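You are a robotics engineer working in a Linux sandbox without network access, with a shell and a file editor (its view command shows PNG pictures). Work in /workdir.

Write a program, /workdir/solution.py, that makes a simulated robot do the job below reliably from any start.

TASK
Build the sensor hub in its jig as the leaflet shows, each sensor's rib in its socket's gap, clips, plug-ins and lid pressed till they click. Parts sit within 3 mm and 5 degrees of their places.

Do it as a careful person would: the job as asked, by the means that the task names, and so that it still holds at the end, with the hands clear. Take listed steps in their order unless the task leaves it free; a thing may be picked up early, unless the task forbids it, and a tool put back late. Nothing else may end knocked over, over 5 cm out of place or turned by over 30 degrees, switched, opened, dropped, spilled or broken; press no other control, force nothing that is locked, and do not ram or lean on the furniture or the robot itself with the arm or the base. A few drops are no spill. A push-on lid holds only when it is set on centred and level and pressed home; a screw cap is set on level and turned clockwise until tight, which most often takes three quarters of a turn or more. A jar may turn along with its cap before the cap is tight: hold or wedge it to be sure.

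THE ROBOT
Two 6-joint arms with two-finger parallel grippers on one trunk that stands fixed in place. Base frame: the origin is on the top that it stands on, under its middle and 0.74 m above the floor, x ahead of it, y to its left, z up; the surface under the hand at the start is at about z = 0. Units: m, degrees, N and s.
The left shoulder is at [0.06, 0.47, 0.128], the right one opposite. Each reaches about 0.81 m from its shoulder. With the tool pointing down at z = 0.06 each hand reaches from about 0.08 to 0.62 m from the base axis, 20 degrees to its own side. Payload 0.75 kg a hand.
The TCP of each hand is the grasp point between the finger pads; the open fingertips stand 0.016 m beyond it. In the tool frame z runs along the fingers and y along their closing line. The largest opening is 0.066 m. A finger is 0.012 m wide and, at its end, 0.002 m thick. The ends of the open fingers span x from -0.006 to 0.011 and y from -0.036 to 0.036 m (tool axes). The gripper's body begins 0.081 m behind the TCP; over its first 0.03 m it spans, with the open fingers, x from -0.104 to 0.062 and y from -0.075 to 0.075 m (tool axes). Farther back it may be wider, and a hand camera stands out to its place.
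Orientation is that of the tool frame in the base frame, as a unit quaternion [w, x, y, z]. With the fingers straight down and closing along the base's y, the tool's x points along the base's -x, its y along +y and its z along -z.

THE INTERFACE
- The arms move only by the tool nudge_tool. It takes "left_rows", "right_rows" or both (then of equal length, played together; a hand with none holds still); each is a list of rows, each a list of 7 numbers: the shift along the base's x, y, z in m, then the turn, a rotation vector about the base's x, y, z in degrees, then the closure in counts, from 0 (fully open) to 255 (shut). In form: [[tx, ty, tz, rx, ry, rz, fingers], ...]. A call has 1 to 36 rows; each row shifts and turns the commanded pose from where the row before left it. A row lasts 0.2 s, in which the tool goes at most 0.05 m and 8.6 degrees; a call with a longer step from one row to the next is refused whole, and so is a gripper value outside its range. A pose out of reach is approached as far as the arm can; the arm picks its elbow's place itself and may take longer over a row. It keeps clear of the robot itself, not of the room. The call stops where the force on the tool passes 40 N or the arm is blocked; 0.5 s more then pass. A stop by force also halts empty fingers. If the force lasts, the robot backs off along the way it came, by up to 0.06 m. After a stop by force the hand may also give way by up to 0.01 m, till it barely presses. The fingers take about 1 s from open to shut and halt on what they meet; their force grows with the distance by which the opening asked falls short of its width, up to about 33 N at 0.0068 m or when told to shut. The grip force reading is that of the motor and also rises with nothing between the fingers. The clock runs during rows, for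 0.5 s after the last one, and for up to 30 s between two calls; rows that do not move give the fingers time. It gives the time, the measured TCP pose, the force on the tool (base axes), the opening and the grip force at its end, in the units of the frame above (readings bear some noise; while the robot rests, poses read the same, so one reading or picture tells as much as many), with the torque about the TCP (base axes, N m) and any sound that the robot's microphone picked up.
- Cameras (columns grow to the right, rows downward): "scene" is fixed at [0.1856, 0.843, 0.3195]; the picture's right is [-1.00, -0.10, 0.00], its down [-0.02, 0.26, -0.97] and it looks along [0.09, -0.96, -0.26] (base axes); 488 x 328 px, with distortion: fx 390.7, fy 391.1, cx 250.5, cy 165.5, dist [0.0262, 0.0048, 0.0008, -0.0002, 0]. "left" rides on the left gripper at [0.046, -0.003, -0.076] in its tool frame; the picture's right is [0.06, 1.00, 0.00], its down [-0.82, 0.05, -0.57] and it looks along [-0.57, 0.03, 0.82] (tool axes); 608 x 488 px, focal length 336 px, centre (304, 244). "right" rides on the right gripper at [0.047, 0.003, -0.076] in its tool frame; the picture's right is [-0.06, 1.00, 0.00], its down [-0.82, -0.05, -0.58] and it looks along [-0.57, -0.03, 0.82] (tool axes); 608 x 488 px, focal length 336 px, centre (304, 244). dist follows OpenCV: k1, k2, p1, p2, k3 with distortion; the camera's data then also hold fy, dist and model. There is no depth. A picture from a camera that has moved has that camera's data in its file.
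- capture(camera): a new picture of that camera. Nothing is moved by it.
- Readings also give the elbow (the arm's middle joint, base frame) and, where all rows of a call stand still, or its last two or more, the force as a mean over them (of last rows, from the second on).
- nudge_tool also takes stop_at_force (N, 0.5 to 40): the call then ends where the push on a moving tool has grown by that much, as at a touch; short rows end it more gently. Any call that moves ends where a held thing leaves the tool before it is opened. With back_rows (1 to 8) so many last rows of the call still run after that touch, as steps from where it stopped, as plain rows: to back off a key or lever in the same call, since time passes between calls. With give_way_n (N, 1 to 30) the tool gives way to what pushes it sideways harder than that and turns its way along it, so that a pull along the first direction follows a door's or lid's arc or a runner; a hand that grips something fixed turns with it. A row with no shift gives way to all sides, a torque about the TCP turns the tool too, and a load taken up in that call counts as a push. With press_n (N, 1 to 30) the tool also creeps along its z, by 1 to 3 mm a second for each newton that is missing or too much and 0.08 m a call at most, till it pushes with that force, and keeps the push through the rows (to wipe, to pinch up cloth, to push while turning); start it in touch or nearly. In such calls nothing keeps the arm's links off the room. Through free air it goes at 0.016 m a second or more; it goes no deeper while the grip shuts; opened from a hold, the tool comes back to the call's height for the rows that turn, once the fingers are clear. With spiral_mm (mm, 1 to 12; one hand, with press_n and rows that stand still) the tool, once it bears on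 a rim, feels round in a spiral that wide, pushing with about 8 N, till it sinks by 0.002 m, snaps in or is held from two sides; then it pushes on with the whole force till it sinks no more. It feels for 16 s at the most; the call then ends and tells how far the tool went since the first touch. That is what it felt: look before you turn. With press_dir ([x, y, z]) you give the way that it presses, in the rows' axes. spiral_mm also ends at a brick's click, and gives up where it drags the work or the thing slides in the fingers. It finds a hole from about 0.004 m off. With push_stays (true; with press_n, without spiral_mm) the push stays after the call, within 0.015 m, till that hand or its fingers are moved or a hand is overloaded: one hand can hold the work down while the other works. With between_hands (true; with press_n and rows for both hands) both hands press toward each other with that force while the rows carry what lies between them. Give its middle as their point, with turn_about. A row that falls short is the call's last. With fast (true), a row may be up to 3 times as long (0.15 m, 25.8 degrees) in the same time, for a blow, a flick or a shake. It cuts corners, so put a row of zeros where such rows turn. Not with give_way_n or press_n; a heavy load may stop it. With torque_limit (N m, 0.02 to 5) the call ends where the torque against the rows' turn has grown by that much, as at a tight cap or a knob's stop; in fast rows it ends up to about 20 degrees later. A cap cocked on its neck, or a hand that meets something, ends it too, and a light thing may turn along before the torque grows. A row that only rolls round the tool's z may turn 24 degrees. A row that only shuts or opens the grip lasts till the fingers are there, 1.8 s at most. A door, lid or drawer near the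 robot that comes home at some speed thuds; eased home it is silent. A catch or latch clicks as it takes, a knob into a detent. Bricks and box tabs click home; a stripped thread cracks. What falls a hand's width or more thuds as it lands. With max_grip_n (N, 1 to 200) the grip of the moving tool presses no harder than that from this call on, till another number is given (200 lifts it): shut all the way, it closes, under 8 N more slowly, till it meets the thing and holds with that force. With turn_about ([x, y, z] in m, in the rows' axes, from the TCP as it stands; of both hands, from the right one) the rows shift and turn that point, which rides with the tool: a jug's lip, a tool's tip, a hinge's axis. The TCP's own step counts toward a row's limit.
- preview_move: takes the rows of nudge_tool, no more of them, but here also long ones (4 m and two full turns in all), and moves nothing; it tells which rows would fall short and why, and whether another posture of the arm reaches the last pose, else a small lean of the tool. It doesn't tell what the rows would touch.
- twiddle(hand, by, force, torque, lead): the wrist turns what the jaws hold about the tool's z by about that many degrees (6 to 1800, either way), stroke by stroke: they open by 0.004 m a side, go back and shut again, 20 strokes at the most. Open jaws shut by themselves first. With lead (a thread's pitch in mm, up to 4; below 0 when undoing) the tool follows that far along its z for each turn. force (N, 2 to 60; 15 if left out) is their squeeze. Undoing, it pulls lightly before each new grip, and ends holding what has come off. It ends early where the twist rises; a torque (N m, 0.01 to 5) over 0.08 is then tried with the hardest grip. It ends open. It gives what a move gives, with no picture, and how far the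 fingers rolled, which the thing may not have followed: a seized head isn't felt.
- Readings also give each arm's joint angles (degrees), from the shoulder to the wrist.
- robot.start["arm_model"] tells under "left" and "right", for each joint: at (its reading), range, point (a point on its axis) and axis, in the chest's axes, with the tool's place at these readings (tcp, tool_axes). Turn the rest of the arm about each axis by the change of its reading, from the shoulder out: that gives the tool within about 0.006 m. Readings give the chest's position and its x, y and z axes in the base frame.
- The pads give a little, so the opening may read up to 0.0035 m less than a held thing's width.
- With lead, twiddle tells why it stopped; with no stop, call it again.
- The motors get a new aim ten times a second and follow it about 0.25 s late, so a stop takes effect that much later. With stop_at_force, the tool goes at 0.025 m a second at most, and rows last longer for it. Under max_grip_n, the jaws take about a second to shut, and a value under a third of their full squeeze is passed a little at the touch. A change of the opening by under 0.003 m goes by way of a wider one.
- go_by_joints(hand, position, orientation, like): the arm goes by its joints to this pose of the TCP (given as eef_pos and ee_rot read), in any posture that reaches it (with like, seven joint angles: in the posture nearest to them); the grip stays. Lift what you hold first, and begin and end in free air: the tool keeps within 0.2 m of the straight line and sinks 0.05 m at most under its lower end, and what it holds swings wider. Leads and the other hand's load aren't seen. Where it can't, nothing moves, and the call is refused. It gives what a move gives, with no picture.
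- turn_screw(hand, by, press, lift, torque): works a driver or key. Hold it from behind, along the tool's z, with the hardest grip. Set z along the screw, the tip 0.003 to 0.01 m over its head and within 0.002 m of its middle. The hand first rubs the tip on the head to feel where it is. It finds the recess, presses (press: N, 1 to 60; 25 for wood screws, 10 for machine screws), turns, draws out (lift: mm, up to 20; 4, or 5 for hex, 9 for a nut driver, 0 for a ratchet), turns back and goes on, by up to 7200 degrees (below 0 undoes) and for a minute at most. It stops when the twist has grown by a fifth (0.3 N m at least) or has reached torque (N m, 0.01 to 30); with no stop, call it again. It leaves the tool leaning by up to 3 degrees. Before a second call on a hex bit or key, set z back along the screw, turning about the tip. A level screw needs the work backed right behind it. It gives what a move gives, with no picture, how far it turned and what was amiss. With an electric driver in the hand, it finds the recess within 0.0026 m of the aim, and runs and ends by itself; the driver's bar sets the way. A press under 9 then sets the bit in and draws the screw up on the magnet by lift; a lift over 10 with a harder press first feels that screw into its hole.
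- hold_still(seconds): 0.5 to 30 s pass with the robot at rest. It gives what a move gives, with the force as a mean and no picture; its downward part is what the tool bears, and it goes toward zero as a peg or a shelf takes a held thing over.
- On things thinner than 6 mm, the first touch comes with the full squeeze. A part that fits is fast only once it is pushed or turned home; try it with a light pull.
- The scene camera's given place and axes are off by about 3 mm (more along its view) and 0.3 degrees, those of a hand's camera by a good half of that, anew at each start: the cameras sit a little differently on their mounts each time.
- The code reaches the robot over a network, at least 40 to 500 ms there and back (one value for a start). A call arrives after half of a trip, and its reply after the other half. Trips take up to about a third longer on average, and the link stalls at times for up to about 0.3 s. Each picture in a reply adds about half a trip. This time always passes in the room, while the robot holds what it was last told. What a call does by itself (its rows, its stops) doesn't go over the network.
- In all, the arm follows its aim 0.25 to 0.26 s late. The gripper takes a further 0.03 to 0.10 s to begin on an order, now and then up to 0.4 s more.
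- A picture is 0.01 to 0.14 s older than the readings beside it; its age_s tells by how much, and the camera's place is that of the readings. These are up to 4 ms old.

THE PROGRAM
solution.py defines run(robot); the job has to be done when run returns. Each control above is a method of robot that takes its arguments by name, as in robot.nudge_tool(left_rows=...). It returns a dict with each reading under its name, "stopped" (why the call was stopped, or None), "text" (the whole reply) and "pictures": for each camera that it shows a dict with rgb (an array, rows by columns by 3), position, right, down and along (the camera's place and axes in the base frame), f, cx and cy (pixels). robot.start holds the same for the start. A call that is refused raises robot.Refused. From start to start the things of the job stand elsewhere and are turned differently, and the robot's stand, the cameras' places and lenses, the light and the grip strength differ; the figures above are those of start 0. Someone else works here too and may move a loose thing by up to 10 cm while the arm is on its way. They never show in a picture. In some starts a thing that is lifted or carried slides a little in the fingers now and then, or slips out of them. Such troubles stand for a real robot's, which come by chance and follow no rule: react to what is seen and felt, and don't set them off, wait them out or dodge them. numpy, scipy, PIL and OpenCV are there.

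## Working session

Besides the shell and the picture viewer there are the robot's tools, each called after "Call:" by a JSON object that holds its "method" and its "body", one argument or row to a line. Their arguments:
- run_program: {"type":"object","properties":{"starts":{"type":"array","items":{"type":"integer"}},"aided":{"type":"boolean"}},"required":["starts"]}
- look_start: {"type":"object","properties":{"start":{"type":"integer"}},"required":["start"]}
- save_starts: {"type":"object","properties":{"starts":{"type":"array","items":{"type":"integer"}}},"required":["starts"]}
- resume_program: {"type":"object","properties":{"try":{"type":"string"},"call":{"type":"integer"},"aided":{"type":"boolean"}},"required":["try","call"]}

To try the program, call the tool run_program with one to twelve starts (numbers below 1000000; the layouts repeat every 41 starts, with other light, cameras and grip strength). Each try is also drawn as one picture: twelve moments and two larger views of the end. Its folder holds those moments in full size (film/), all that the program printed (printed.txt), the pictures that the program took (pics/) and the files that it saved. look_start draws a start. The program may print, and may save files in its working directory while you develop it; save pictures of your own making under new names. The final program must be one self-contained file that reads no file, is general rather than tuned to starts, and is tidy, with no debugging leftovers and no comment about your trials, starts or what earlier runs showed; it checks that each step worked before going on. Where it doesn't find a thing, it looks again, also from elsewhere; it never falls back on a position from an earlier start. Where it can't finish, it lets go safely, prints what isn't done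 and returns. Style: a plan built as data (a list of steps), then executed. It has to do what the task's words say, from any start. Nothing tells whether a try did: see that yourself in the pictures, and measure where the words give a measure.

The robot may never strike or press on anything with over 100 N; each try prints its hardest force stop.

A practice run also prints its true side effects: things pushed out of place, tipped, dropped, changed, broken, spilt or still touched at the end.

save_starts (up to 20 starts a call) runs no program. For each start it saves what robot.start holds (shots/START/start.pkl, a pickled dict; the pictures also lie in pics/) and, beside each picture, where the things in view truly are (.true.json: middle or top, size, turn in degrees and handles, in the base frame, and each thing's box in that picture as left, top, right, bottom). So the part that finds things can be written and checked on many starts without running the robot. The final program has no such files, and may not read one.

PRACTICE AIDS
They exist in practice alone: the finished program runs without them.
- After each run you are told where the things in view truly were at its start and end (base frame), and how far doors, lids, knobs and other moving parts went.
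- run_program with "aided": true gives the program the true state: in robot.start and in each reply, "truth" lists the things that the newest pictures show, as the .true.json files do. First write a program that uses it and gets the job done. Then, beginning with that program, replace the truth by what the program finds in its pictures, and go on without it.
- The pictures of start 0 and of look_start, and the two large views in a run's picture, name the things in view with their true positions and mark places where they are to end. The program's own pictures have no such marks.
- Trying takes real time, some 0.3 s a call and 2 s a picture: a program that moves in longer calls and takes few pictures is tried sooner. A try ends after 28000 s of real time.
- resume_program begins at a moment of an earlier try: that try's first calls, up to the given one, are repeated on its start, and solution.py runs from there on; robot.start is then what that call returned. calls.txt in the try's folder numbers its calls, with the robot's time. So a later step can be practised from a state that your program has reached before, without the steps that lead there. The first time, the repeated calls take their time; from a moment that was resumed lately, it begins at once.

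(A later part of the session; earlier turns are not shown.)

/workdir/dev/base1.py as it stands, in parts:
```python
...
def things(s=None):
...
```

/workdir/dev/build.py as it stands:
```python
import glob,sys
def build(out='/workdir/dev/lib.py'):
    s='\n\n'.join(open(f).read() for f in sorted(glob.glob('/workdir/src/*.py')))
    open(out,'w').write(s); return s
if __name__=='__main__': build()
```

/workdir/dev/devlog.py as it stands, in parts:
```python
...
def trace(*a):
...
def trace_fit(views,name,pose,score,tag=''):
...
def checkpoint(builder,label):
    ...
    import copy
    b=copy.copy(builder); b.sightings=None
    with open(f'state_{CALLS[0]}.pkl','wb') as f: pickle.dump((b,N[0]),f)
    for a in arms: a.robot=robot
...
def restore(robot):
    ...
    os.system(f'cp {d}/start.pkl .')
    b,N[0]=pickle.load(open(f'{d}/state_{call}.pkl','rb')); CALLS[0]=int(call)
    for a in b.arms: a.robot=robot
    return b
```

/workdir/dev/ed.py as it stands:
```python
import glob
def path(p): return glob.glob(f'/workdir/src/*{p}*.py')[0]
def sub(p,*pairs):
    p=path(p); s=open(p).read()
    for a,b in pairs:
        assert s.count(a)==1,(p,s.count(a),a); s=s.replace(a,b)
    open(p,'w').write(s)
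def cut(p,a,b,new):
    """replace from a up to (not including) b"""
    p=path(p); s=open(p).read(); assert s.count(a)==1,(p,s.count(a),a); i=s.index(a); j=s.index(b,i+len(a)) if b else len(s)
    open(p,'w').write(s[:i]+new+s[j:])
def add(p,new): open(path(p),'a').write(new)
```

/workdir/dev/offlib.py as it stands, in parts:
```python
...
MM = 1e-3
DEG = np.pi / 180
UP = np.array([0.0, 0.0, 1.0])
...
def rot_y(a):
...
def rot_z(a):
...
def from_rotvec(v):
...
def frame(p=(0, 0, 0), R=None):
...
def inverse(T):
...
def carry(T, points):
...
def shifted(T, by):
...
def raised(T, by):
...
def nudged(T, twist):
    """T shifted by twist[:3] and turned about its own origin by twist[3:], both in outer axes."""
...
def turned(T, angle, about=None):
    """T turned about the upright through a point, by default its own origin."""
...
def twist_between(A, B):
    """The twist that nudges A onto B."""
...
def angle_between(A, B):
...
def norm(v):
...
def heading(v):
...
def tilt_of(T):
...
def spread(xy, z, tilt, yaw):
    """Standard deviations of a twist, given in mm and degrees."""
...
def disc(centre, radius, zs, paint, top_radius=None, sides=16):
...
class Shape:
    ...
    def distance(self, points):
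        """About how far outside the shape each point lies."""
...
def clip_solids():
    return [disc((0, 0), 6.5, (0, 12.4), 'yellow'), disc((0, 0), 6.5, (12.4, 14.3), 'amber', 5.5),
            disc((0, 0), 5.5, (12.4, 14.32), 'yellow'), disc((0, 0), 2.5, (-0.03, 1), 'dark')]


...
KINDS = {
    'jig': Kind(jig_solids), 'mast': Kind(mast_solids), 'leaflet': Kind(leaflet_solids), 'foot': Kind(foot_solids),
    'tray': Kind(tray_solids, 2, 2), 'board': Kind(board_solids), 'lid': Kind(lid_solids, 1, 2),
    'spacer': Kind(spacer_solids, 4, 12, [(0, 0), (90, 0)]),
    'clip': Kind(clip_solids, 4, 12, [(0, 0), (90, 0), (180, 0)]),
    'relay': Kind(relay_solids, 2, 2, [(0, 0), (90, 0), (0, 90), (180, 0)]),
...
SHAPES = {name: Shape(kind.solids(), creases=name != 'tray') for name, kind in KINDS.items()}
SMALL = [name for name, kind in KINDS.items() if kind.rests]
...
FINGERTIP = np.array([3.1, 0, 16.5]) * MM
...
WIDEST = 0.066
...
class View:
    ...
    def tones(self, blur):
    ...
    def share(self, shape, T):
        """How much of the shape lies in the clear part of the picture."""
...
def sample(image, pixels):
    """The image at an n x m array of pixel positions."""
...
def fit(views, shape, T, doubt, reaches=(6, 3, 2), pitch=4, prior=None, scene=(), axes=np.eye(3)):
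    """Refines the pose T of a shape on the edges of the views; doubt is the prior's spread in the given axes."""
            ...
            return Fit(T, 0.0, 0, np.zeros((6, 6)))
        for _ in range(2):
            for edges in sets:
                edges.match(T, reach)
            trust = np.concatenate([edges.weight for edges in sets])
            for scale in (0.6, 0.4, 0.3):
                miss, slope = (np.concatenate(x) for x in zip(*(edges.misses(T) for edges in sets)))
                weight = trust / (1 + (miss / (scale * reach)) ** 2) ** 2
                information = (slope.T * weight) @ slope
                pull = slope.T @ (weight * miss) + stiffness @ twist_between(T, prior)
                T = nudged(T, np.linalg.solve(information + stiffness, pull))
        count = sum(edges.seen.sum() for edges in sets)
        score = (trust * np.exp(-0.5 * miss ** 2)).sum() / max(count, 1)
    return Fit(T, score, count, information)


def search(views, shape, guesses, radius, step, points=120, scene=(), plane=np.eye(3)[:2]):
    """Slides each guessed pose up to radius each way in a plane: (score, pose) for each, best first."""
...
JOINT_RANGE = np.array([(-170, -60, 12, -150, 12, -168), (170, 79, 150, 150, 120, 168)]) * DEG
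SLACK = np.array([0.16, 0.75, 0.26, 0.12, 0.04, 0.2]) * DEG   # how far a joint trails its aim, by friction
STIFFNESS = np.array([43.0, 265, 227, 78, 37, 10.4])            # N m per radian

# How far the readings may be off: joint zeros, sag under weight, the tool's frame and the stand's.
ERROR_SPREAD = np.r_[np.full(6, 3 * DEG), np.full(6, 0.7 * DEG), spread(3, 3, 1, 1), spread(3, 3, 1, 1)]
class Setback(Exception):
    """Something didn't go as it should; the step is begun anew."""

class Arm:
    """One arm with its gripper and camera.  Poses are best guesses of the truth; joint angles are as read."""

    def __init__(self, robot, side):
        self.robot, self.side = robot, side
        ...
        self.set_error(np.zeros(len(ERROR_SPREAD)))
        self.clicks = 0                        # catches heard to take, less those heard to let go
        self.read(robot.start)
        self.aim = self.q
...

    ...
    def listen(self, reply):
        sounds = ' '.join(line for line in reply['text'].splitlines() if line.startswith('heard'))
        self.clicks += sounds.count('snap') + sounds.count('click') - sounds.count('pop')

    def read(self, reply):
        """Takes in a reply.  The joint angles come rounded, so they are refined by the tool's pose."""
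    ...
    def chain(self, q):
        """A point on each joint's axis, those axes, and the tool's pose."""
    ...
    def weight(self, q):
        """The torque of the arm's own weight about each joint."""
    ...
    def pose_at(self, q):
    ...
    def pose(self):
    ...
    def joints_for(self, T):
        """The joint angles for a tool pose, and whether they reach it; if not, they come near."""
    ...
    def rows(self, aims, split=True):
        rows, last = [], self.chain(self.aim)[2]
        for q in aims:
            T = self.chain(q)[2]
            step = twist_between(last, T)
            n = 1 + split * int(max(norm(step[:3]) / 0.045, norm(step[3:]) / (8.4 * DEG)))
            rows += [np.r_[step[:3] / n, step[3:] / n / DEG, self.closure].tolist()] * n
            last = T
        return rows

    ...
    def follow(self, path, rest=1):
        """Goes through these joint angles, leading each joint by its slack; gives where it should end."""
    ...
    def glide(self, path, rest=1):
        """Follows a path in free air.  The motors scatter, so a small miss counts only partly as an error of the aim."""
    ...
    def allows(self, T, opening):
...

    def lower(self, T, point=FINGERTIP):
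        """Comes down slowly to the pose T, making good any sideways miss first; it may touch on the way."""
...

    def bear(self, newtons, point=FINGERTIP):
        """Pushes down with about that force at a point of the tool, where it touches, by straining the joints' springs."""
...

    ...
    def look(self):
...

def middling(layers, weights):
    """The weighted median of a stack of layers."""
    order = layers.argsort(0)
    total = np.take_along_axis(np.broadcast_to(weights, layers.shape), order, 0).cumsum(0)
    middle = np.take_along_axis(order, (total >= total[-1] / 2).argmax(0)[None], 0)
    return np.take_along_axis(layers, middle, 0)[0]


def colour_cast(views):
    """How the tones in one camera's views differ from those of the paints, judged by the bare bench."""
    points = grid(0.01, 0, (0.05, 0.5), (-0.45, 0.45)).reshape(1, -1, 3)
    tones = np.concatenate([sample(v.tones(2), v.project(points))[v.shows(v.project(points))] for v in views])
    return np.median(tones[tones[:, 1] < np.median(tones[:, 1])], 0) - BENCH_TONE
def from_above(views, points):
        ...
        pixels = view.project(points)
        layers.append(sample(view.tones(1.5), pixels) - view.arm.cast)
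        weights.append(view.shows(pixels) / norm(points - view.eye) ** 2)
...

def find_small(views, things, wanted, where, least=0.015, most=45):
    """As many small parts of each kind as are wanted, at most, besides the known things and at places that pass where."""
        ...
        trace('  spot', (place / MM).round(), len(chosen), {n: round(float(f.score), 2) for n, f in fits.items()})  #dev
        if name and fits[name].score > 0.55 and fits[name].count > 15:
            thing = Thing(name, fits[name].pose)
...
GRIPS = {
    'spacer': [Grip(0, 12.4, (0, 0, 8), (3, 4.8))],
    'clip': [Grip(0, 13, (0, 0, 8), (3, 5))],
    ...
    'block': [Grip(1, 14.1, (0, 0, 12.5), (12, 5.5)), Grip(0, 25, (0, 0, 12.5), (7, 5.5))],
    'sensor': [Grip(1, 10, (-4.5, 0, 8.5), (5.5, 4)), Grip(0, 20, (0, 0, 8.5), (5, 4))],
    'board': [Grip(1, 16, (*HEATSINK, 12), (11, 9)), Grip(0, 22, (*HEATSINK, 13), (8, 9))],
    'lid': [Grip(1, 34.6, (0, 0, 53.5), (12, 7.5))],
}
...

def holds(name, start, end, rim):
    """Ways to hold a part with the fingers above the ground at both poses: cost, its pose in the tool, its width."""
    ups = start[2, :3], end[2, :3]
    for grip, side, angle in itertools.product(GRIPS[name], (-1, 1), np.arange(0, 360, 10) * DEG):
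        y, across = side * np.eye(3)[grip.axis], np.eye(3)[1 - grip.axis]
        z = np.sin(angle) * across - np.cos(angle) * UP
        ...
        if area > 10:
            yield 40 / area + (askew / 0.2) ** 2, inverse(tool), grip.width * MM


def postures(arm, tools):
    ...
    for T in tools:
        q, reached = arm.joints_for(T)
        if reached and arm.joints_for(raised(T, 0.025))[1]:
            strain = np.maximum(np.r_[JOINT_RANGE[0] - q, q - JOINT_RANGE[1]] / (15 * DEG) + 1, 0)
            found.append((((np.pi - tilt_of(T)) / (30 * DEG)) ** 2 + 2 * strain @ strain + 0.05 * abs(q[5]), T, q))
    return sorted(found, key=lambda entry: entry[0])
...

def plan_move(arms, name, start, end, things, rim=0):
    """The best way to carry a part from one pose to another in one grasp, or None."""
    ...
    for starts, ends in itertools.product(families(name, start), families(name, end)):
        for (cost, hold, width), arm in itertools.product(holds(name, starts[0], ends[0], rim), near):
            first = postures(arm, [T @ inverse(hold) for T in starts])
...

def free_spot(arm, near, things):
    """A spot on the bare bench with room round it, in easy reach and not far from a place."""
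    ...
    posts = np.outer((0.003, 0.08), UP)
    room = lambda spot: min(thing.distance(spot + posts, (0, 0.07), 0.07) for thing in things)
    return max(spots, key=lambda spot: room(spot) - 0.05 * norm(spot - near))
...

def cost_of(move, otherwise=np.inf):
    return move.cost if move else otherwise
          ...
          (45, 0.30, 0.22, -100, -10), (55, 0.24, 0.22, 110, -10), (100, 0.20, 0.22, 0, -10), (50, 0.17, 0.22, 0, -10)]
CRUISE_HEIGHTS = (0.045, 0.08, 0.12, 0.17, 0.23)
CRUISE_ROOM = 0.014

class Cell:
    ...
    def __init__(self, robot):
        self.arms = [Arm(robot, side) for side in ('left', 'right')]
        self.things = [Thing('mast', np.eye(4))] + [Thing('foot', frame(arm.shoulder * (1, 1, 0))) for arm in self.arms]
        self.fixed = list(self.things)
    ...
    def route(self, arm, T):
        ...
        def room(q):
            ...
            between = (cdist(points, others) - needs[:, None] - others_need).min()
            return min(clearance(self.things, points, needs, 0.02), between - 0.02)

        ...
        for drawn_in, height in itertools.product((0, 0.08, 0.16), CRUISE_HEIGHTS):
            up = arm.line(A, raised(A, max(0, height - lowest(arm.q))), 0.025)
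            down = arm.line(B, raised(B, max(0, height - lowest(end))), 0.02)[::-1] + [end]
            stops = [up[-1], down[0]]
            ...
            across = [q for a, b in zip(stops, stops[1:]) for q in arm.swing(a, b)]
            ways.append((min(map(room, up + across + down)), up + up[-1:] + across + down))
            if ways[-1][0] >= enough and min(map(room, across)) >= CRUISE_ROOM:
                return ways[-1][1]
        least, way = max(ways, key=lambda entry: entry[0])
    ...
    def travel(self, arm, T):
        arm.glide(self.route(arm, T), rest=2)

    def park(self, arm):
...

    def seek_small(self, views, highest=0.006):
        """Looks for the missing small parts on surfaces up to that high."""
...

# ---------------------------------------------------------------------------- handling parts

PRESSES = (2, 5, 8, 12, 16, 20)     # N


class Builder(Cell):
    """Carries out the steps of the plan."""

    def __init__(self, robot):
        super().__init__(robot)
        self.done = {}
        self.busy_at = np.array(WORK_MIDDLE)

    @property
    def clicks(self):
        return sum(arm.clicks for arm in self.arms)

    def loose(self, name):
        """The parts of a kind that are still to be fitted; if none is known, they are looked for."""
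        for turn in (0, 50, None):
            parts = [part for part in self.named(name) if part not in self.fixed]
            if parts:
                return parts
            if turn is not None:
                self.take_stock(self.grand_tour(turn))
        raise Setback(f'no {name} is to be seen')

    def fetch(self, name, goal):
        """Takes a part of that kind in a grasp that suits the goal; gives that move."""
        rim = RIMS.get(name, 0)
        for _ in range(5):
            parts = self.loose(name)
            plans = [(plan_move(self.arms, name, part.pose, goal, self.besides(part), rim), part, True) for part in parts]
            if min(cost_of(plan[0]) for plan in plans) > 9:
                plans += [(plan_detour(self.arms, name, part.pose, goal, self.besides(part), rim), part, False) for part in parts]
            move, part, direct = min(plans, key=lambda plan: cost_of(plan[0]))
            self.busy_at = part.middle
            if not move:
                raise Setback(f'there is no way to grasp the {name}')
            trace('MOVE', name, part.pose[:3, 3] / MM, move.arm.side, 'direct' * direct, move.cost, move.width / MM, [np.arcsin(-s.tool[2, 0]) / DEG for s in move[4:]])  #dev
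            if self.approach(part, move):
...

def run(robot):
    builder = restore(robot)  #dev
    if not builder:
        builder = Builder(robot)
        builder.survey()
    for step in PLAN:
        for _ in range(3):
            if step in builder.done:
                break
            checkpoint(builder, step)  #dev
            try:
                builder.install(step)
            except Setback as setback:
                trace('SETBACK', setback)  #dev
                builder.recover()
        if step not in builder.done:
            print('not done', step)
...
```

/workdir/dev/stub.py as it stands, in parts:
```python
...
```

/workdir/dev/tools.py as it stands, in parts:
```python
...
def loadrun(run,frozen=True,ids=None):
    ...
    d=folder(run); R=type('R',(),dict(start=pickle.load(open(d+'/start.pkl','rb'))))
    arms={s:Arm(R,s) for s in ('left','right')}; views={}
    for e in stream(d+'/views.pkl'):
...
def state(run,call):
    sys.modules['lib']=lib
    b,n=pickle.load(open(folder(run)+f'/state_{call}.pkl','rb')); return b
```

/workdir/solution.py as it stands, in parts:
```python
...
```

```bash
cd /workdir/dev && grep -hE "^(lid|board|tray|leaflet) " ../runs/014_*/log.txt | sort | tr '\n' ';'; cat > e.py <<'E'
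from ed import *
sub('20_',("""[disc((0, 0), 6.5, (0, 12.4), 'yellow'), disc((0, 0), 6.5, (12.4, 14.3), 'amber', 5.5),
            disc((0, 0), 5.5, (12.4, 14.32), 'yellow')""","""[disc((0, 0), 6.33, (0, 12.7), 'yellow'), disc((0, 0), 6.33, (12.7, 14.7), 'amber', 5.25),
            disc((0, 0), 5.25, (12.7, 14.72), 'yellow')"""))
sub('40_',("N m per radian\n","N m per radian\nSAG = 0.6 / STIFFNESS                                           # radians per N m of the arm's own weight\n"),
("""        self.clicks = 0                        # catches heard to take, less those heard to let go
""","""        self.sounds = sounds
"""),
("def __init__(self, robot, side):","def __init__(self, robot, side, sounds):"),
("""        sounds = ' '.join(line for line in reply['text'].splitlines() if line.startswith('heard'))
        self.clicks += sounds.count('snap') + sounds.count('click') - sounds.count('pop')
""","""        \"\"\"Notes each catch that is heard: True as it takes, False as it lets go.\"\"\"
        heard = ' '.join(line for line in reply['text'].splitlines() if line.startswith('heard'))
        self.sounds += [sound != 'pop' for sound in re.findall('snap|click|pop', heard)]
"""),
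("""        rows, last = [], self.chain(self.aim)[2]
        for q in aims:
            T = self.chain(q)[2]
            step = twist_between(last, T)
""","""        rows, poses = [], [self.chain(q - SAG * self.weight(q))[2] for q in [self.aim, *aims]]
        for step in map(twist_between, poses, poses[1:]):
"""),
("""self.closure].tolist()] * n
            last = T
""","""self.closure].tolist()] * n
"""))
cut('40_','    def lower(self','    def bear(','''    def descent(self, T, point):
        """A slow way down to the pose T that makes good any sideways miss first."""
        drop = -self.miss(T, point)[2]
        return [self.inch(raised(T, above), point)[-1] for above in np.arange(0, max(drop - MM, MM), 2.5 * MM)[::-1]]

    def sink(self, T, point=FINGERTIP):
        """Comes down to the pose T through free air, in stages, as the first takes up the joints' slack."""
        for above in (4 * MM, 0, 0):
            if -self.miss(T, point)[2] > above + 0.7 * MM:
                self.glide(self.descent(raised(T, above), point))

    def lower(self, T, point=FINGERTIP):
        """Comes down to the pose T, or as far as what it touches allows."""
        self.follow(self.descent(T, point))

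''')
cut('60_','def middling','def colour_cast','''def middling(layers, weights):
    """The weighted median of a stack of layers."""
    rows = []
    for values, shares in zip(layers.swapaxes(0, 1), np.broadcast_to(weights, layers.shape).swapaxes(0, 1)):
        order = values.argsort(0)
        total = np.take_along_axis(shares, order, 0).cumsum(0)
        middle = np.take_along_axis(order, (total >= total[-1] / 2).argmax(0)[None], 0)
        rows.append(np.take_along_axis(values, middle, 0)[0])
    return np.array(rows)


''')
sub('60_',("layers.append(sample(view.tones(1.5), pixels) - view.arm.cast)","layers.append(sample(view.tones(1.5), pixels) - np.float32(view.arm.cast))"))
sub('65_',("Grip(1, 10, (-4.5, 0, 8.5), (5.5, 4))","Grip(1, 10, (-5, 0, 8.5), (5, 4))"),("Grip(1, 34.6, (0, 0, 53.5)","Grip(1, 34.3, (0, 0, 53.5)"),("Grip(0, 12.4,","Grip(0, 12.7,"),
("def holds(name, start, end, rim):","def holds(name, start, end, rim, skew):"),
('''cost, its pose in the tool, its width."""''','''cost, its pose in the tool, its width.

    With a skew the fingers come at that angle to the part's faces, and turn it as they shut.
    """'''),
("""            yield 40 / area + (askew / 0.2) ** 2, inverse(tool), grip.width * MM
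""","""            hold = inverse(frame(middle, from_rotvec(skew * ups[0])) @ frame(-middle) @ tool)
            width = 2 * np.abs(carry(hold, SHAPES[name].corners)[:, 1]).max() if skew else grip.width * MM
            yield 40 / area + (askew / 0.2) ** 2, hold, width
"""),
("""            strain = np.maximum(np.r_[JOINT_RANGE[0] - q, q - JOINT_RANGE[1]] / (15 * DEG) + 1, 0)
""","""            strain = np.r_[JOINT_RANGE[0] - q, q - JOINT_RANGE[1], (20 * DEG - q[2]) * 0.6] / (15 * DEG) + 1
            strain = np.maximum(strain, 0)
"""),
("def plan_move(arms, name, start, end, things, rim=0):","def plan_move(arms, name, start, end, things, rim=0, skew=0):"),
("ends[0], rim), near)","ends[0], rim, skew), near)"),
("def free_spot(arm, near, things):","def free_spot(arm, near, things, size=0):"),
("(0, 0.07), 0.07) for","(0, 0.07), 0.07 + size) for"),
("def cost_of(",'''def plan_shift(arms, part, things):
    """A move that takes a part, as it lies, out of a cramped place to a free spot, or None."""
    arm = min(arms, key=lambda arm: norm(arm.shoulder - part.middle))
    spot = free_spot(arm, part.middle, things + [part], part.shape.radius)
    R = rot_z(heading(spot - arm.shoulder) - heading(part.middle - arm.shoulder)) @ part.pose[:3, :3]
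    skews = (0, 12, -12, 24, -24, 36, -36, 48, -48) if part.name in SMALL else (0,)
    moves = (plan_move(arms, part.name, part.pose, resting(part.shape, R, spot), things, skew=skew * DEG) for skew in skews)
    return next(filter(None, moves), None)


def cost_of('''))
sub('70_',("CRUISE_HEIGHTS = (0.045, 0.08, 0.12, 0.17, 0.23)\nCRUISE_ROOM = 0.014","CRUISE_HEIGHTS = (0.078, 0.1, 0.13, 0.17, 0.23)\nCRUISE_ROOM = 0.02"),
("""        self.arms = [Arm(robot, side) for side in ('left', 'right')]
""","""        self.sounds = []
        self.arms = [Arm(robot, side, self.sounds) for side in ('left', 'right')]
"""),
("min(clearance(self.things, points, needs, 0.02), between - 0.02)","min(clearance(self.things, points, needs, 0.03), between - 0.02)"),
("lowest(arm.q))), 0.025)","lowest(arm.q))), 0.02)"),("lowest(end))), 0.02)","lowest(end))), 0.012)"),
("""            ways.append((min(map(room, up + across + down)), up + up[-1:] + across + down))
            if ways[-1][0] >= enough and min(map(room, across)) >= CRUISE_ROOM:
""","""            aloft = min(room(q) for a, b in zip(up[-1:] + across, across) for q in (b, (a + b) / 2))
            ways.append((min(aloft, *map(room, up + down)), up + up[-1:] + across + across[-1:] + down))
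            if ways[-1][0] >= enough and aloft >= CRUISE_ROOM:
"""),
("""        arm.glide(self.route(arm, T), rest=2)
""","""        for _ in range(2):
            way = self.route(arm, T)
            arm.glide(way, rest=2)
            trace('  arrived', -arm.miss(arm.pose_at(way[-1])) / MM)  #dev
            if norm(arm.miss(arm.pose_at(way[-1]))) < 0.02:
                return True
        return False

    def can_look_from(self, arm, T):
        q, reached = arm.joints_for(T)
        return reached and clearance(self.things, *arm.body(q, WIDEST), 0.02) > 0.014
"""),
("""            q, reached = arm.joints_for(T)
            if reached and clearance(self.things, *arm.body(q, WIDEST), 0.02) > CRUISE_ROOM:
                self.travel""","""            if self.can_look_from(arm, T):
                self.travel"""),
("""                q, reached = arm.joints_for(T)
                if reached and clearance(self.things, *arm.body(q, WIDEST), 0.02) > CRUISE_ROOM:
                    stops""","""                if self.can_look_from(arm, T):
                    stops"""))
cut('70_','    def seek_small',None,'''    def seek_small(self, views):
        """Looks for the missing small parts on the bench and the trays, and then on top of the other things."""
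        def beside(place, *names):
            return all(thing.distance(place) > 4 * MM for thing in self.named(*names))

        def in_reach(place):
            return -0.07 < place[0] < 0.74 and abs(place[1]) < 0.56 and place[2] < 0.07 and beside(place, 'mast', 'leaflet')

        def low(place):
            return place[2] < 6 * MM and beside(place, 'jig', 'board', 'lid', 'foot')

        for where, good in ((low, 0.55), (lambda place: not low(place), 0.65)):
            wanted = {name: self.missing(name) for name in SMALL}
            if any(wanted.values()):
                for part in find_small(views, self.things, wanted, lambda place: in_reach(place) and where(place), good):
                    self.things.append(Thing(part.name, settled(part.name, part.pose, self.things)))

    def refit(self, views, thing, T):
        """The fit of a thing that lies about at the pose T.  One view alone tells little of its height and tilt."""
        scene = self.besides(thing)
        guesses = [turned(T, turn * DEG, carry(T, thing.shape.middle)) for turn in (0, -6, 6)]
        T = search(views, thing.shape, guesses[:1 if KINDS[thing.name].turns > 2 else 3], 5 * MM, MM, scene=scene)[0][1]
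        doubt = spread(3, 2, 3, 5) if len(views) > 1 else spread(3, 0.4, 0.5 if T[2, 2] > 0.999 else 2, 5)
        found = fit(views, thing.shape, T, doubt, (6, 3, 2), 3, scene=scene)
        trace_fit(views[:1], thing.name, found.pose, found.score, 'refit')  #dev
        trace('  refit', thing.name, len(views), found.score, twist_between(T, found.pose) / spread(1, 1, 1, 1))  #dev
        return found

    def take_stock(self, views):
        """Brings the loose things up to date on what these views show."""
        for thing in self.besides(*self.fixed, *self.named('leaflet')):
            near = [view for view in views if norm(view.eye - thing.middle) < 0.35]
            if thing.name in SMALL:
                near = views_of(near, thing.middle - 6 * MM * UP, self.besides(thing), 3)
            near = [view for view in near if view.share(thing.shape, thing.pose) > 0.6][:4]
            if len(near) > 1:
                found = self.refit(near, thing, thing.pose)
                if found.score < (0.55 if thing.name in SMALL else 0.3):
                    self.things.remove(thing)
                else:
                    thing.pose = settled(thing.name, found.pose, self.besides(thing))
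        self.seek_large(views)
        self.seek_small(views)
''')
sub('60_',("def find_small(views, things, wanted, where, least","def find_small(views, things, wanted, where, good, least"),("fits[name].score > 0.55 and","fits[name].score > good + 0.15 * (len(chosen) < 2) and"))
open(path('80_'),'w').write('''# ---------------------------------------------------------------------------- handling parts

ATTEMPTS = 8
LIGHT_PRESSES, FIRM_PRESSES = (5, 8), (11, 14, 17, 20)                              # N
DITHERS = [(0, 0), (0, 0), (1, 0), (-1, 0), (0, 0.8), (0, -0.8), (2, 0), (-2, 0)]     # mm along and across the pads


def in_place(part, goal):
    """Whether a part is within the task's limits of a pose."""
    turn = tilt_of(part.pose) if KINDS[part.name].turns > 2 else min(angle_between(part.pose, T) for T in alike(part.name, goal))
    return norm(part.middle - carry(goal, part.shape.middle)) < 3 * MM and turn < 5 * DEG


class Builder(Cell):
    """Carries out the steps of the plan."""

    def __init__(self, robot):
        super().__init__(robot)
        self.troubles = Setback, robot.Refused
        self.busy_at = np.array(WORK_MIDDLE)

    @property
    def clicked(self):
        """Whether the last catch heard during this step took."""
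        return self.sounds[-1:] == [True]

    def loose(self, *names):
        return [part for part in self.named(*names) if part not in self.fixed]

    def candidates(self, name, goal):
        """The loose parts of a kind, or only one that is in the goal's way; if none is known, they are looked for."""
        for turn in (0, 50):
            if not self.loose(name):
                self.take_stock(self.grand_tour(turn))
        if not self.loose(name):
            raise Impasse(f'no {name} is to be seen')
        return [part for part in self.loose(name) if norm((part.middle - goal[:3, 3])[:2]) < 0.025] or self.loose(name)

    def choose(self, name, goal):
        """The next move to make, the part that it moves, and whether it ends at the goal."""
        parts, rim = self.candidates(name, goal), RIMS.get(name, 0)
        self.busy_at = parts[0].middle
        plans = [(plan_move(self.arms, name, part.pose, goal, self.besides(part), rim), part, True) for part in parts]
        if min(cost_of(plan[0]) for plan in plans) > 9:
            plans += [(plan_detour(self.arms, name, part.pose, goal, self.besides(part), rim), part, False) for part in parts]
        best = min(plans, key=lambda plan: cost_of(plan[0]))
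        if best[0]:
            return best
        gap = lambda thing: thing.distance(self.busy_at, limit=0.07)
        for part in sorted(self.loose(*GRIPS), key=gap):
            move = gap(part) < 0.07 and plan_shift(self.arms, part, self.besides(part))
            if move:
                return move, part, False
        raise Setback(f'there is no way to grasp the {name}')

    def fetch(self, name, goal):
        """Takes hold of a part of that kind in a grasp that suits the goal; gives that move."""
        for _ in range(5):
            move, part, direct = self.choose(name, goal)
            self.busy_at = part.middle
            trace('MOVE', part.name, part.pose[:3, 3] / MM, move.arm.side, 'direct' * direct, move.cost, move.width / MM, np.round([np.arcsin(-s.tool[2, 0]) / DEG for s in move[4:]]))  #dev
            if self.approach(part, move):
                self.grasp(part, move, move.width - 3.5 * MM if direct else 0)
                if direct:
                    return move
                self.set_down(move.arm, move.end.tool @ move.hold, move.width + 2 * move.end.gap)
        raise Setback(f'the {name} will not lie so that it can be fitted')

    def approach(self, part, move):
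        """Looks at a part from just above it; tells whether it lies as the move was planned."""
        arm, planned = move.arm, move.start.tool @ move.hold
        self.park(self.other(arm))
        T = raised(move.start.tool, 0.02) @ frame((0, 0, -0.02))
        wide = min(move.width + 0.03, WIDEST)
        roomy = clearance(self.things, *arm.body(arm.joints_for(T)[0], wide), 0.01) > 0.005
        arm.open_to(wide if roomy and arm.allows(T, wide) else move.width + 2 * move.start.gap)
        if not self.travel(arm, T):
            raise Setback(f'the hand does not get to the {part.name}')
        found = self.refit([arm.look()], part, planned)
        if found.score < 0.55:
            self.things.remove(part)
            raise Setback(f'the {part.name} is not where it was')
        part.pose = found.pose
        return norm(part.middle - carry(planned, part.shape.middle)) < 4 * MM and angle_between(planned, part.pose) < 10 * DEG

    def grasp(self, part, move, thinnest):
        arm, T = move.arm, part.pose @ inverse(move.hold)
        arm.open_to(move.width + 2 * move.start.gap)
        above = raised(T, 0.016)
        arm.go(above, 0.008)
        arm.home_in(above, move.start.gap / 4)
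        arm.sink(T)
        trace('  lowered', -arm.miss(T) / MM)  #dev
        if norm(arm.miss(T)) > 4 * MM:
            raise Setback(f'the fingers do not get round the {part.name}')
        arm.bear(0)
        arm.open_to(0)
        offset = (inverse(arm.pose) @ part.pose - move.hold)[:3, 3]
        trace('  gripped', arm.opening / MM, move.width / MM, offset / MM)  #dev
        if not max(thinnest, 1.2 * MM) < arm.opening < move.width + 2 * MM:
            arm.open_to(move.width + 2 * move.start.gap)
            raise Setback(f'the fingers did not close on the {part.name}')
        arm.held, arm.hold = part, shifted(move.hold, offset * (1, 0, 1))
        self.things.remove(part)

    def carry_to(self, arm, pose):
        arm.go(raised(arm.pose, 0.02), 0.007)
        self.busy_at = pose[:3, 3]
        if not self.travel(arm, pose @ inverse(arm.hold)):
            raise Setback(f'the {arm.held.name} cannot be brought to its place')

    def sight_held(self, arm, view):
        """Learns how the part sits between the pads, where it may have slid or turned; gives it as a thing."""
        def settle(T, depth):
            doubt = np.array([4, 0.4, depth, 1, 6, 1]) * spread(1, 1, 1, 1)
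            return fit([view], arm.held.shape, T, doubt, (5, 3, 2), 3, view.tool @ arm.hold, self.things, axes)

        if arm.opening < MM:
            raise Setback(f'the {arm.held.name} has left the fingers')
        axes = view.tool[:3, :3]
        guesses = [view.tool @ frame(PAD, rot_y(turn * DEG)) @ frame(-PAD) @ arm.hold for turn in range(-20, 21, 4)]
        starts = search([view], arm.held.shape, guesses, 10 * MM, 0.7 * MM, plane=axes.T[::2])[:3]
        found = settle(view.tool @ arm.hold, 0.4)
        other = max((settle(T, 0.4) for _, T in starts), key=lambda found: found.score)
        if other.score > found.score + 0.04:
            found = other
        if norm(carry(found.pose - view.tool @ arm.hold, arm.held.shape.middle)) > 1.8 * MM or found.score < 0.6:
            found = max((settle(T, 2) for T in (found.pose, starts[0][1])), key=lambda found: found.score)
        trace('  held', found.score, found.count, twist_between(arm.hold, inverse(view.tool) @ found.pose) / spread(1, 1, 1, 1))  #dev
        trace_fit([view], arm.held.name, view.tool @ arm.hold, found.score, 'prior')  #dev
        trace_fit([view], arm.held.name, found.pose, found.score, 'held')  #dev
        if found.score > 0.55:
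            arm.hold = inverse(view.tool) @ found.pose
        return Thing(arm.held.name, view.tool @ arm.hold)

    def sight_anchor(self, view, anchor, *hiding):
        """Where the jig or the board is by this view, which makes up for what error the arm has left."""
        found = fit([view], anchor.shape, anchor.pose, spread(1, 0.5, 0.2, 0.5), (8, 4, 2), 4,
                    scene=self.besides(anchor) + list(hiding))
        trace('  anchor', found.score, found.count, twist_between(anchor.pose, found.pose) / spread(1, 1, 1, 1))  #dev
        trace_fit([view], anchor.name, found.pose, found.score, 'anchor')  #dev
        return found.pose if found.score > 0.4 else anchor.pose

    def let_go(self, arm, pose, opening):
        """Opens the fingers and draws them off a part, which is left at that pose."""
        part, arm.held = arm.held, None
        part.pose = pose
        self.things.append(part)
        arm.bear(0.5)
        arm.open_to(opening)
        arm.go(raised(arm.pose, 0.035), 0.009)
        return part

    def set_down(self, arm, pose, opening):
        self.carry_to(arm, raised(pose, 0.018))
        self.sight_held(arm, arm.look())
        T = pose @ inverse(arm.hold)
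        arm.home_in(raised(T, 0.01), 1.5 * MM)
        arm.sink(raised(T, 3 * MM))
        arm.lower(raised(T, -MM))
        self.let_go(arm, pose, opening)

    def line_up(self, arm, anchor, seat, above, dither):
        """Brings the held part that high over its seat, by eye; gives the tool's pose when it is home."""
        for _ in range(3):
            view = arm.look()
            held = self.sight_held(arm, view)
            home = self.sight_anchor(view, anchor, held) @ seat @ inverse(arm.hold)
            home = shifted(home, dither @ np.array([np.cross(UP, home[:3, 1]), home[:3, 1]]) * MM)
            miss = arm.miss(raised(home, above), arm.hold[:3, 3])
            steady = norm(miss) < 6 * MM and angle_between(arm.pose, home) < 2 * DEG
            arm.home_in(raised(home, above), 0.5 * MM, arm.hold[:3, 3])
            if steady:
                break
        return home

    def press(self, arm, forces, enough):
        """Bears on the held part harder and harder till that is enough; tells whether it was."""
        for newtons in forces:
            if enough() or not arm.bear(newtons, arm.hold[:3, 3]):
                break
            trace(f'  press{newtons}', -arm.miss(self.home, arm.hold[:3, 3]) / MM)  #dev
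        return enough()

    def push_in(self, arm, home, step):
        """Lowers the lined-up part and presses it no harder than it takes; tells whether it went in."""
        point = arm.hold[:3, 3]
        height = lambda: -arm.miss(home, point)[2] / MM
        self.home = home  #dev
        report = lambda tag: trace('  ' + tag, -arm.miss(home, point) / MM, twist_between(home, arm.pose)[3:] / DEG)  #dev
        report('hover')  #dev
        if step.entry > 8:
            arm.lower(raised(home, (step.entry - 6) * MM), point)
            report('enter')  #dev
            if not self.press(arm, (2, 4), lambda: height() < step.entry - 2):
                return False
            arm.lower(raised(shifted(home, -arm.miss(home, point) * (0.5, 0.5, 0)), -MM), point)
        else:
            arm.lower(home, point)
        report('down')  #dev
        if not step.clicks:
            return self.press(arm, (2, 5), lambda: height() < 1.5) or height() < step.entry / 3
        is_home = lambda: self.clicked or height() < -3
        if not self.press(arm, LIGHT_PRESSES, is_home) and height() < max(step.entry - 1, 3.3):
            self.press(arm, FIRM_PRESSES, is_home)
        return self.clicked

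    def insert(self, arm, anchor, goal, step):
        """Brings the held part home; one that already stands in its place is first just pressed."""
        self.home = arm.pose  #dev
        if step.clicks and in_place(arm.held, raised(goal, MM)):
            if self.press(arm, LIGHT_PRESSES + FIRM_PRESSES[:2], lambda: self.clicked):
                return
        self.carry_to(arm, raised(goal, (step.entry + 16) * MM))
        for dither in DITHERS:
            home = self.line_up(arm, anchor, inverse(anchor.pose) @ goal, (step.entry + 4) * MM, dither)
            if self.push_in(arm, home, step):
                return
            arm.go(raised(home, (step.entry + 9) * MM), 0.004)
        raise Setback(f'the {step.part} will not go in')

    def inspect(self, arm, anchor, part):
        """Looks whether a part that was just let go is in its seat."""
        view = arm.look()
        seat = self.sight_anchor(view, anchor) @ inverse(anchor.pose) @ part.pose
        found = fit([view], part.shape, seat, spread(1, 0.7, 1, 2), (8, 4, 2), 3, scene=self.besides(part))
        trace_fit([view], part.name, found.pose, found.score, 'placed')  #dev
        trace('PLACED', part.name, found.score, twist_between(seat, found.pose) / spread(1, 1, 1, 1))  #dev
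        if found.score < 0.45 or not in_place(Thing(part.name, found.pose), seat):
            raise Setback(f'the {part.name} does not seem to sit in its place')
        if part.name == 'board':
            part.pose = nudged(part.pose, twist_between(seat, found.pose) * (1, 1, 0, 0, 0, 1))

    def install(self, step, anchor, goal):
        move = self.fetch(step.part, goal)
        arm, goal = move.arm, move.end.tool @ move.hold
        self.insert(arm, anchor, goal, step)
        part = self.let_go(arm, goal, move.width + 2 * min(move.end.gap, 3.5 * MM))
        arm.open_to(move.width + 0.03)
        self.inspect(arm, anchor, part)

    def empty_hands(self):
        """Puts back what is held, and lifts the hands."""
        for arm in self.arms:
            if arm.held:
                arm.open_to(0)
                if arm.opening < MM:
                    self.busy_at, arm.held = arm.pose[:3, 3] * (1, 1, 0), None
                elif self.clicked:
                    self.let_go(arm, arm.pose @ arm.hold, arm.opening + 6 * MM)
                else:
                    self.set_down(arm, arm.held.pose, arm.opening + 6 * MM)
            if arm.pose[2, 3] < 0.1:
                arm.go(raised(arm.pose, 0.04), 0.008)

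    def carry_out(self, step):
        """Works at a step till a part is seen to sit in its place and, where it should, was heard to click."""
        anchor = self.named(step.on)[0]
        goal = anchor.pose @ frame(np.array(step.at) * MM)
        fitted = lambda: [part for part in self.loose(step.part) if in_place(part, goal) and (self.clicked or not step.clicks)]
        self.sounds.clear()
        for attempt in range(ATTEMPTS):
            try:
                if attempt:
                    self.empty_hands()
                    self.take_stock(self.look_round(self.busy_at))
                if not fitted():
                    self.install(step, anchor, goal)
                if fitted():
                    self.fixed += fitted()
                    return
            except self.troubles as setback:
                print(f'Trying again: {setback}')
                trace('SETBACK', setback)  #dev
        raise Impasse(f'the {step.part} could not be fitted')

    def withdraw(self):
        for action in [self.empty_hands] + [functools.partial(self.park, arm) for arm in self.arms]:
            try:
                action()
            except self.troubles as setback:
                print(f'While withdrawing: {setback}')
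''')
sub('40_',('''

class Arm:''','''

class Impasse(Exception):
    """The job can't be finished."""


class Arm:'''))
cut('90_','def run(',None,'''def run(robot):
    builder, left = Builder(robot), list(PLAN)
    builder, left = restore(robot) or (builder, left)  #dev
    try:
        if robot.start['time_s'] > 1: builder.survey = int  #dev
        builder.survey()
        while left:
            checkpoint(builder, left)  #dev
            builder.carry_out(left[0])
            del left[0]
        print('The hub is built.')
    except (Impasse, *builder.troubles) as reason:
        print(f'Stopped: {reason}. Not fitted: ' + ', '.join(step.part for step in left))
    checkpoint(builder, left)  #dev
    builder.withdraw()
''')
s=open('devlog.py').read()
s=s.replace("b=copy.copy(builder); b.sightings=None","b=copy.copy(builder); b.troubles=None; left=label; label=left[0] if left else 'end'")
s=s.replace("pickle.dump((b,N[0]),f)","pickle.dump((b,N[0],left),f)").replace("b,N[0]=pickle.load","b,N[0],left=pickle.load").replace("    for a in b.arms: a.robot=robot\n    return b","    for a in b.arms: a.robot=robot\n    import lib; b.troubles=lib.Setback,robot.Refused\n    return b,lib.PLAN[len(lib.PLAN)-len(left):]")
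open('devlog.py','w').write(s)
s=open('tools.py').read().replace("Arm(R,s)","Arm(R,s,[])").replace("b,n=pickle.load(open(folder(run)+f'/state_{call}.pkl','rb')); return b","return pickle.load(open(folder(run)+f'/state_{call}.pkl','rb'))[0]")
open('tools.py','w').write(s)
E
python3 e.py && cat > brief.py <<'E'
import sys,re,glob
import numpy as np
args=[a for a in sys.argv[1:] if a[0]!='-']; ALL='-a' in sys.argv
def vec(l): return np.array(re.findall(r'\[([^\]]*)\]',l)[0].split(),float)
dirs=[d for a in args for d in sorted(glob.glob(f'/workdir/runs/{a}' if 'start' in a else f'/workdir/runs/{a}_start*'))]
for d in dirs:
    print('==',d.split('/')[-1]); line=''; odd=False; n=0; ok=''
    for l in list(open(d+'/log.txt'))+['CHECKPOINT end']:
        l=re.sub(r' +',' ',l.strip()).replace('[ ','[').replace(' ]',']'); raw=l.split(' '); l=re.sub(r'(\.\d)\d+',r'\1',l)
        w=l.split(' ')
        if w[0]=='CHECKPOINT':
            if ALL or odd or n>2: print(line)
            elif n: ok+=f' {line.split()[1] if "BODY" not in line.split()[1] else line.split()[2]}'[:3]+str(n)*(n>1)
            line=w[1]; odd=False; n=0
        elif w[0]=='MOVE': line+=' '+w[1]+' '+l.split('] ',1)[1].replace('direct','D').replace('left','L').replace('right','R').replace('. ',' ').replace('.]',']')
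        elif w[0]=='gripped': line+=' g'+w[1]
        elif w[0]=='held':
            v=vec(l)
            if float(raw[1])<.6 or np.abs(v[:3]).max()>2.5 or abs(v[4])>7: line+=f' SLID{raw[1]}{v[[0,2,4]].tolist()}'.replace(',',''); odd=True
        elif w[0]=='hover': n+=1; line+=' |'
        elif w[0] in('enter','down') : line+=' '+w[0][0]+l[len(w[0])+1:].split('] ')[0]+']'
        elif w[0].startswith('press'): line+=' p%.1f'%vec(l)[2]
        elif w[0]=='PLACED': line+=' => '+raw[2]+' '+' '.join(w[3:6])
        elif w[0]=='SETBACK': line+=' '+l[:70]; odd=True
        elif w[0]=='tight': line+=' TIGHT'+w[2]*1; odd|=float(w[2])<min(float(w[3]),8)
        elif w[0]=='arrived' and np.abs(vec(l)).max()>10: line+=' ARR'+l[8:]; odd=True
        if 'heard' in l: s=l.split('heard: ')[1].split(' stop')[0].upper(); line+=' '+s; odd|=s.strip()!='SNAP'
        if 'stopped' in l and w[0]!='SETBACK': line+=' STOP'; odd=True
        if 'preview' not in l:
            if 'body' in l and not line.endswith('BODY'): line+=' BODY'; odd=True
            if 'stretched' in l and not line.endswith('STRETCH'): line+=' STRETCH'; odd=True
    print('  plain:',ok)
E
python3 build.py && cp stub.py ../solution.py && python3 -c "import lib" && cat > t1.py <<'E'
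from tools import *
devlog.QUIET=True
out={}
for s in '19 35 38 3 2 41'.split():
    r='014_start'+s
    F=list(stream(folder(r)+'/fits.pkl')); F=[a for a,b in zip(F,F[1:]) if a['tag']=='refit' and b['tag']=='prior']+[f for f in F if f['tag']=='placed' or f['tag']=='refit' and f['score']<.5]
    _,V=loadrun(r,ids={f['ids'][0] for f in F})
    for f in F:
        g=fit([V[f['ids'][0]]],SHAPES[f['name']],f['pose'],spread(3,.7,1,5),(6,3,2),3)
        out.setdefault((f['name'],f['tag']),[]).append(g.score)
for k,v in sorted(out.items()): print(k,np.sort(v))
E
python3 t1.py
```

```text
board [0.68, 0.13, 0.07];board [0.7, 0.41, 0.18];board [0.73, 0.11, 0.06];board [0.75, 0.13, 0.08];board [0.75, 0.17, 0.13];board [0.79, 0.24, 0.14];leaflet [0.64, 0.17, 0.16];leaflet [0.66, 0.48, 0.15];leaflet [0.69, 0.65, 0.13];leaflet [0.71, 0.5, 0.48];leaflet [0.79, 0.48, 0.42];leaflet [0.81, 0.49, 0.42];lid [0.63, 0.12, 0.07];lid [0.64, 0.15, 0.07];lid [0.65, 0.14, 0.1];lid [0.66, 0.19, 0.04];lid [0.67, 0.18, 0.07];lid [0.69, 0.13, 0.1];tray [0.7, 0.69, 0.17, 0.14];tray [0.75, 0.66, 0.21, 0.2];tray [0.75, 0.71, 0.19, 0.17];tray [0.75, 0.74, 0.18, 0.15];tray [0.76, 0.72, 0.16, 0.06];tray [0.77, 0.75, 0.2, 0.1];('block', 'placed') [0.68]
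('block', 'refit') [0.89]
('board', 'placed') [0.74 0.79]
('board', 'refit') [0.77 0.78]
('clip', 'placed') [0.67 0.68 0.7  0.74 0.76 0.76 0.81 0.91]
('clip', 'refit') [0.29 0.76 0.76 0.77 0.77 0.79 0.8  0.82 0.84]
('fuse', 'placed') [0.77 0.79]
('fuse', 'refit') [0.84 0.85 0.86 0.88]
('relay', 'placed') [0.66 0.69 0.7  0.74]
('relay', 'refit') [0.01 0.91 0.92 0.95 0.96]
('sensor', 'placed') [0.71 0.79 0.81]
('sensor', 'refit') [0.35 0.75 0.77 0.79 0.82 0.82 0.86]
('spacer', 'placed') [0.65 0.68 0.69 0.69 0.71 0.72 0.76 0.77 0.78 0.8  0.83 0.83 0.84 0.84 0.85 0.85 0.86 0.86 0.9  0.94 0.95 0.96]
('spacer', 'refit') [0.   0.22 0.22 0.34 0.72 0.73 0.76 0.77 0.77 0.77 0.78 0.79 0.8  0.8  0.82 0.83 0.83 0.84 0.84 0.85 0.85 0.87 0.88 0.88 0.89 0.9  0.91]
```

```bash
cd /workdir/dev && python3 -c "
from ed import *
sub('60_',('if found.score > 0.3]','if found.score > 0.43]'))" && python3 build.py
(nohup sh -c 'for i in $(seq 400); do free -m | sed -n 2p; sleep 5; done' > /tmp/mem.txt 2>&1 &)
```

```text
(no output)
```

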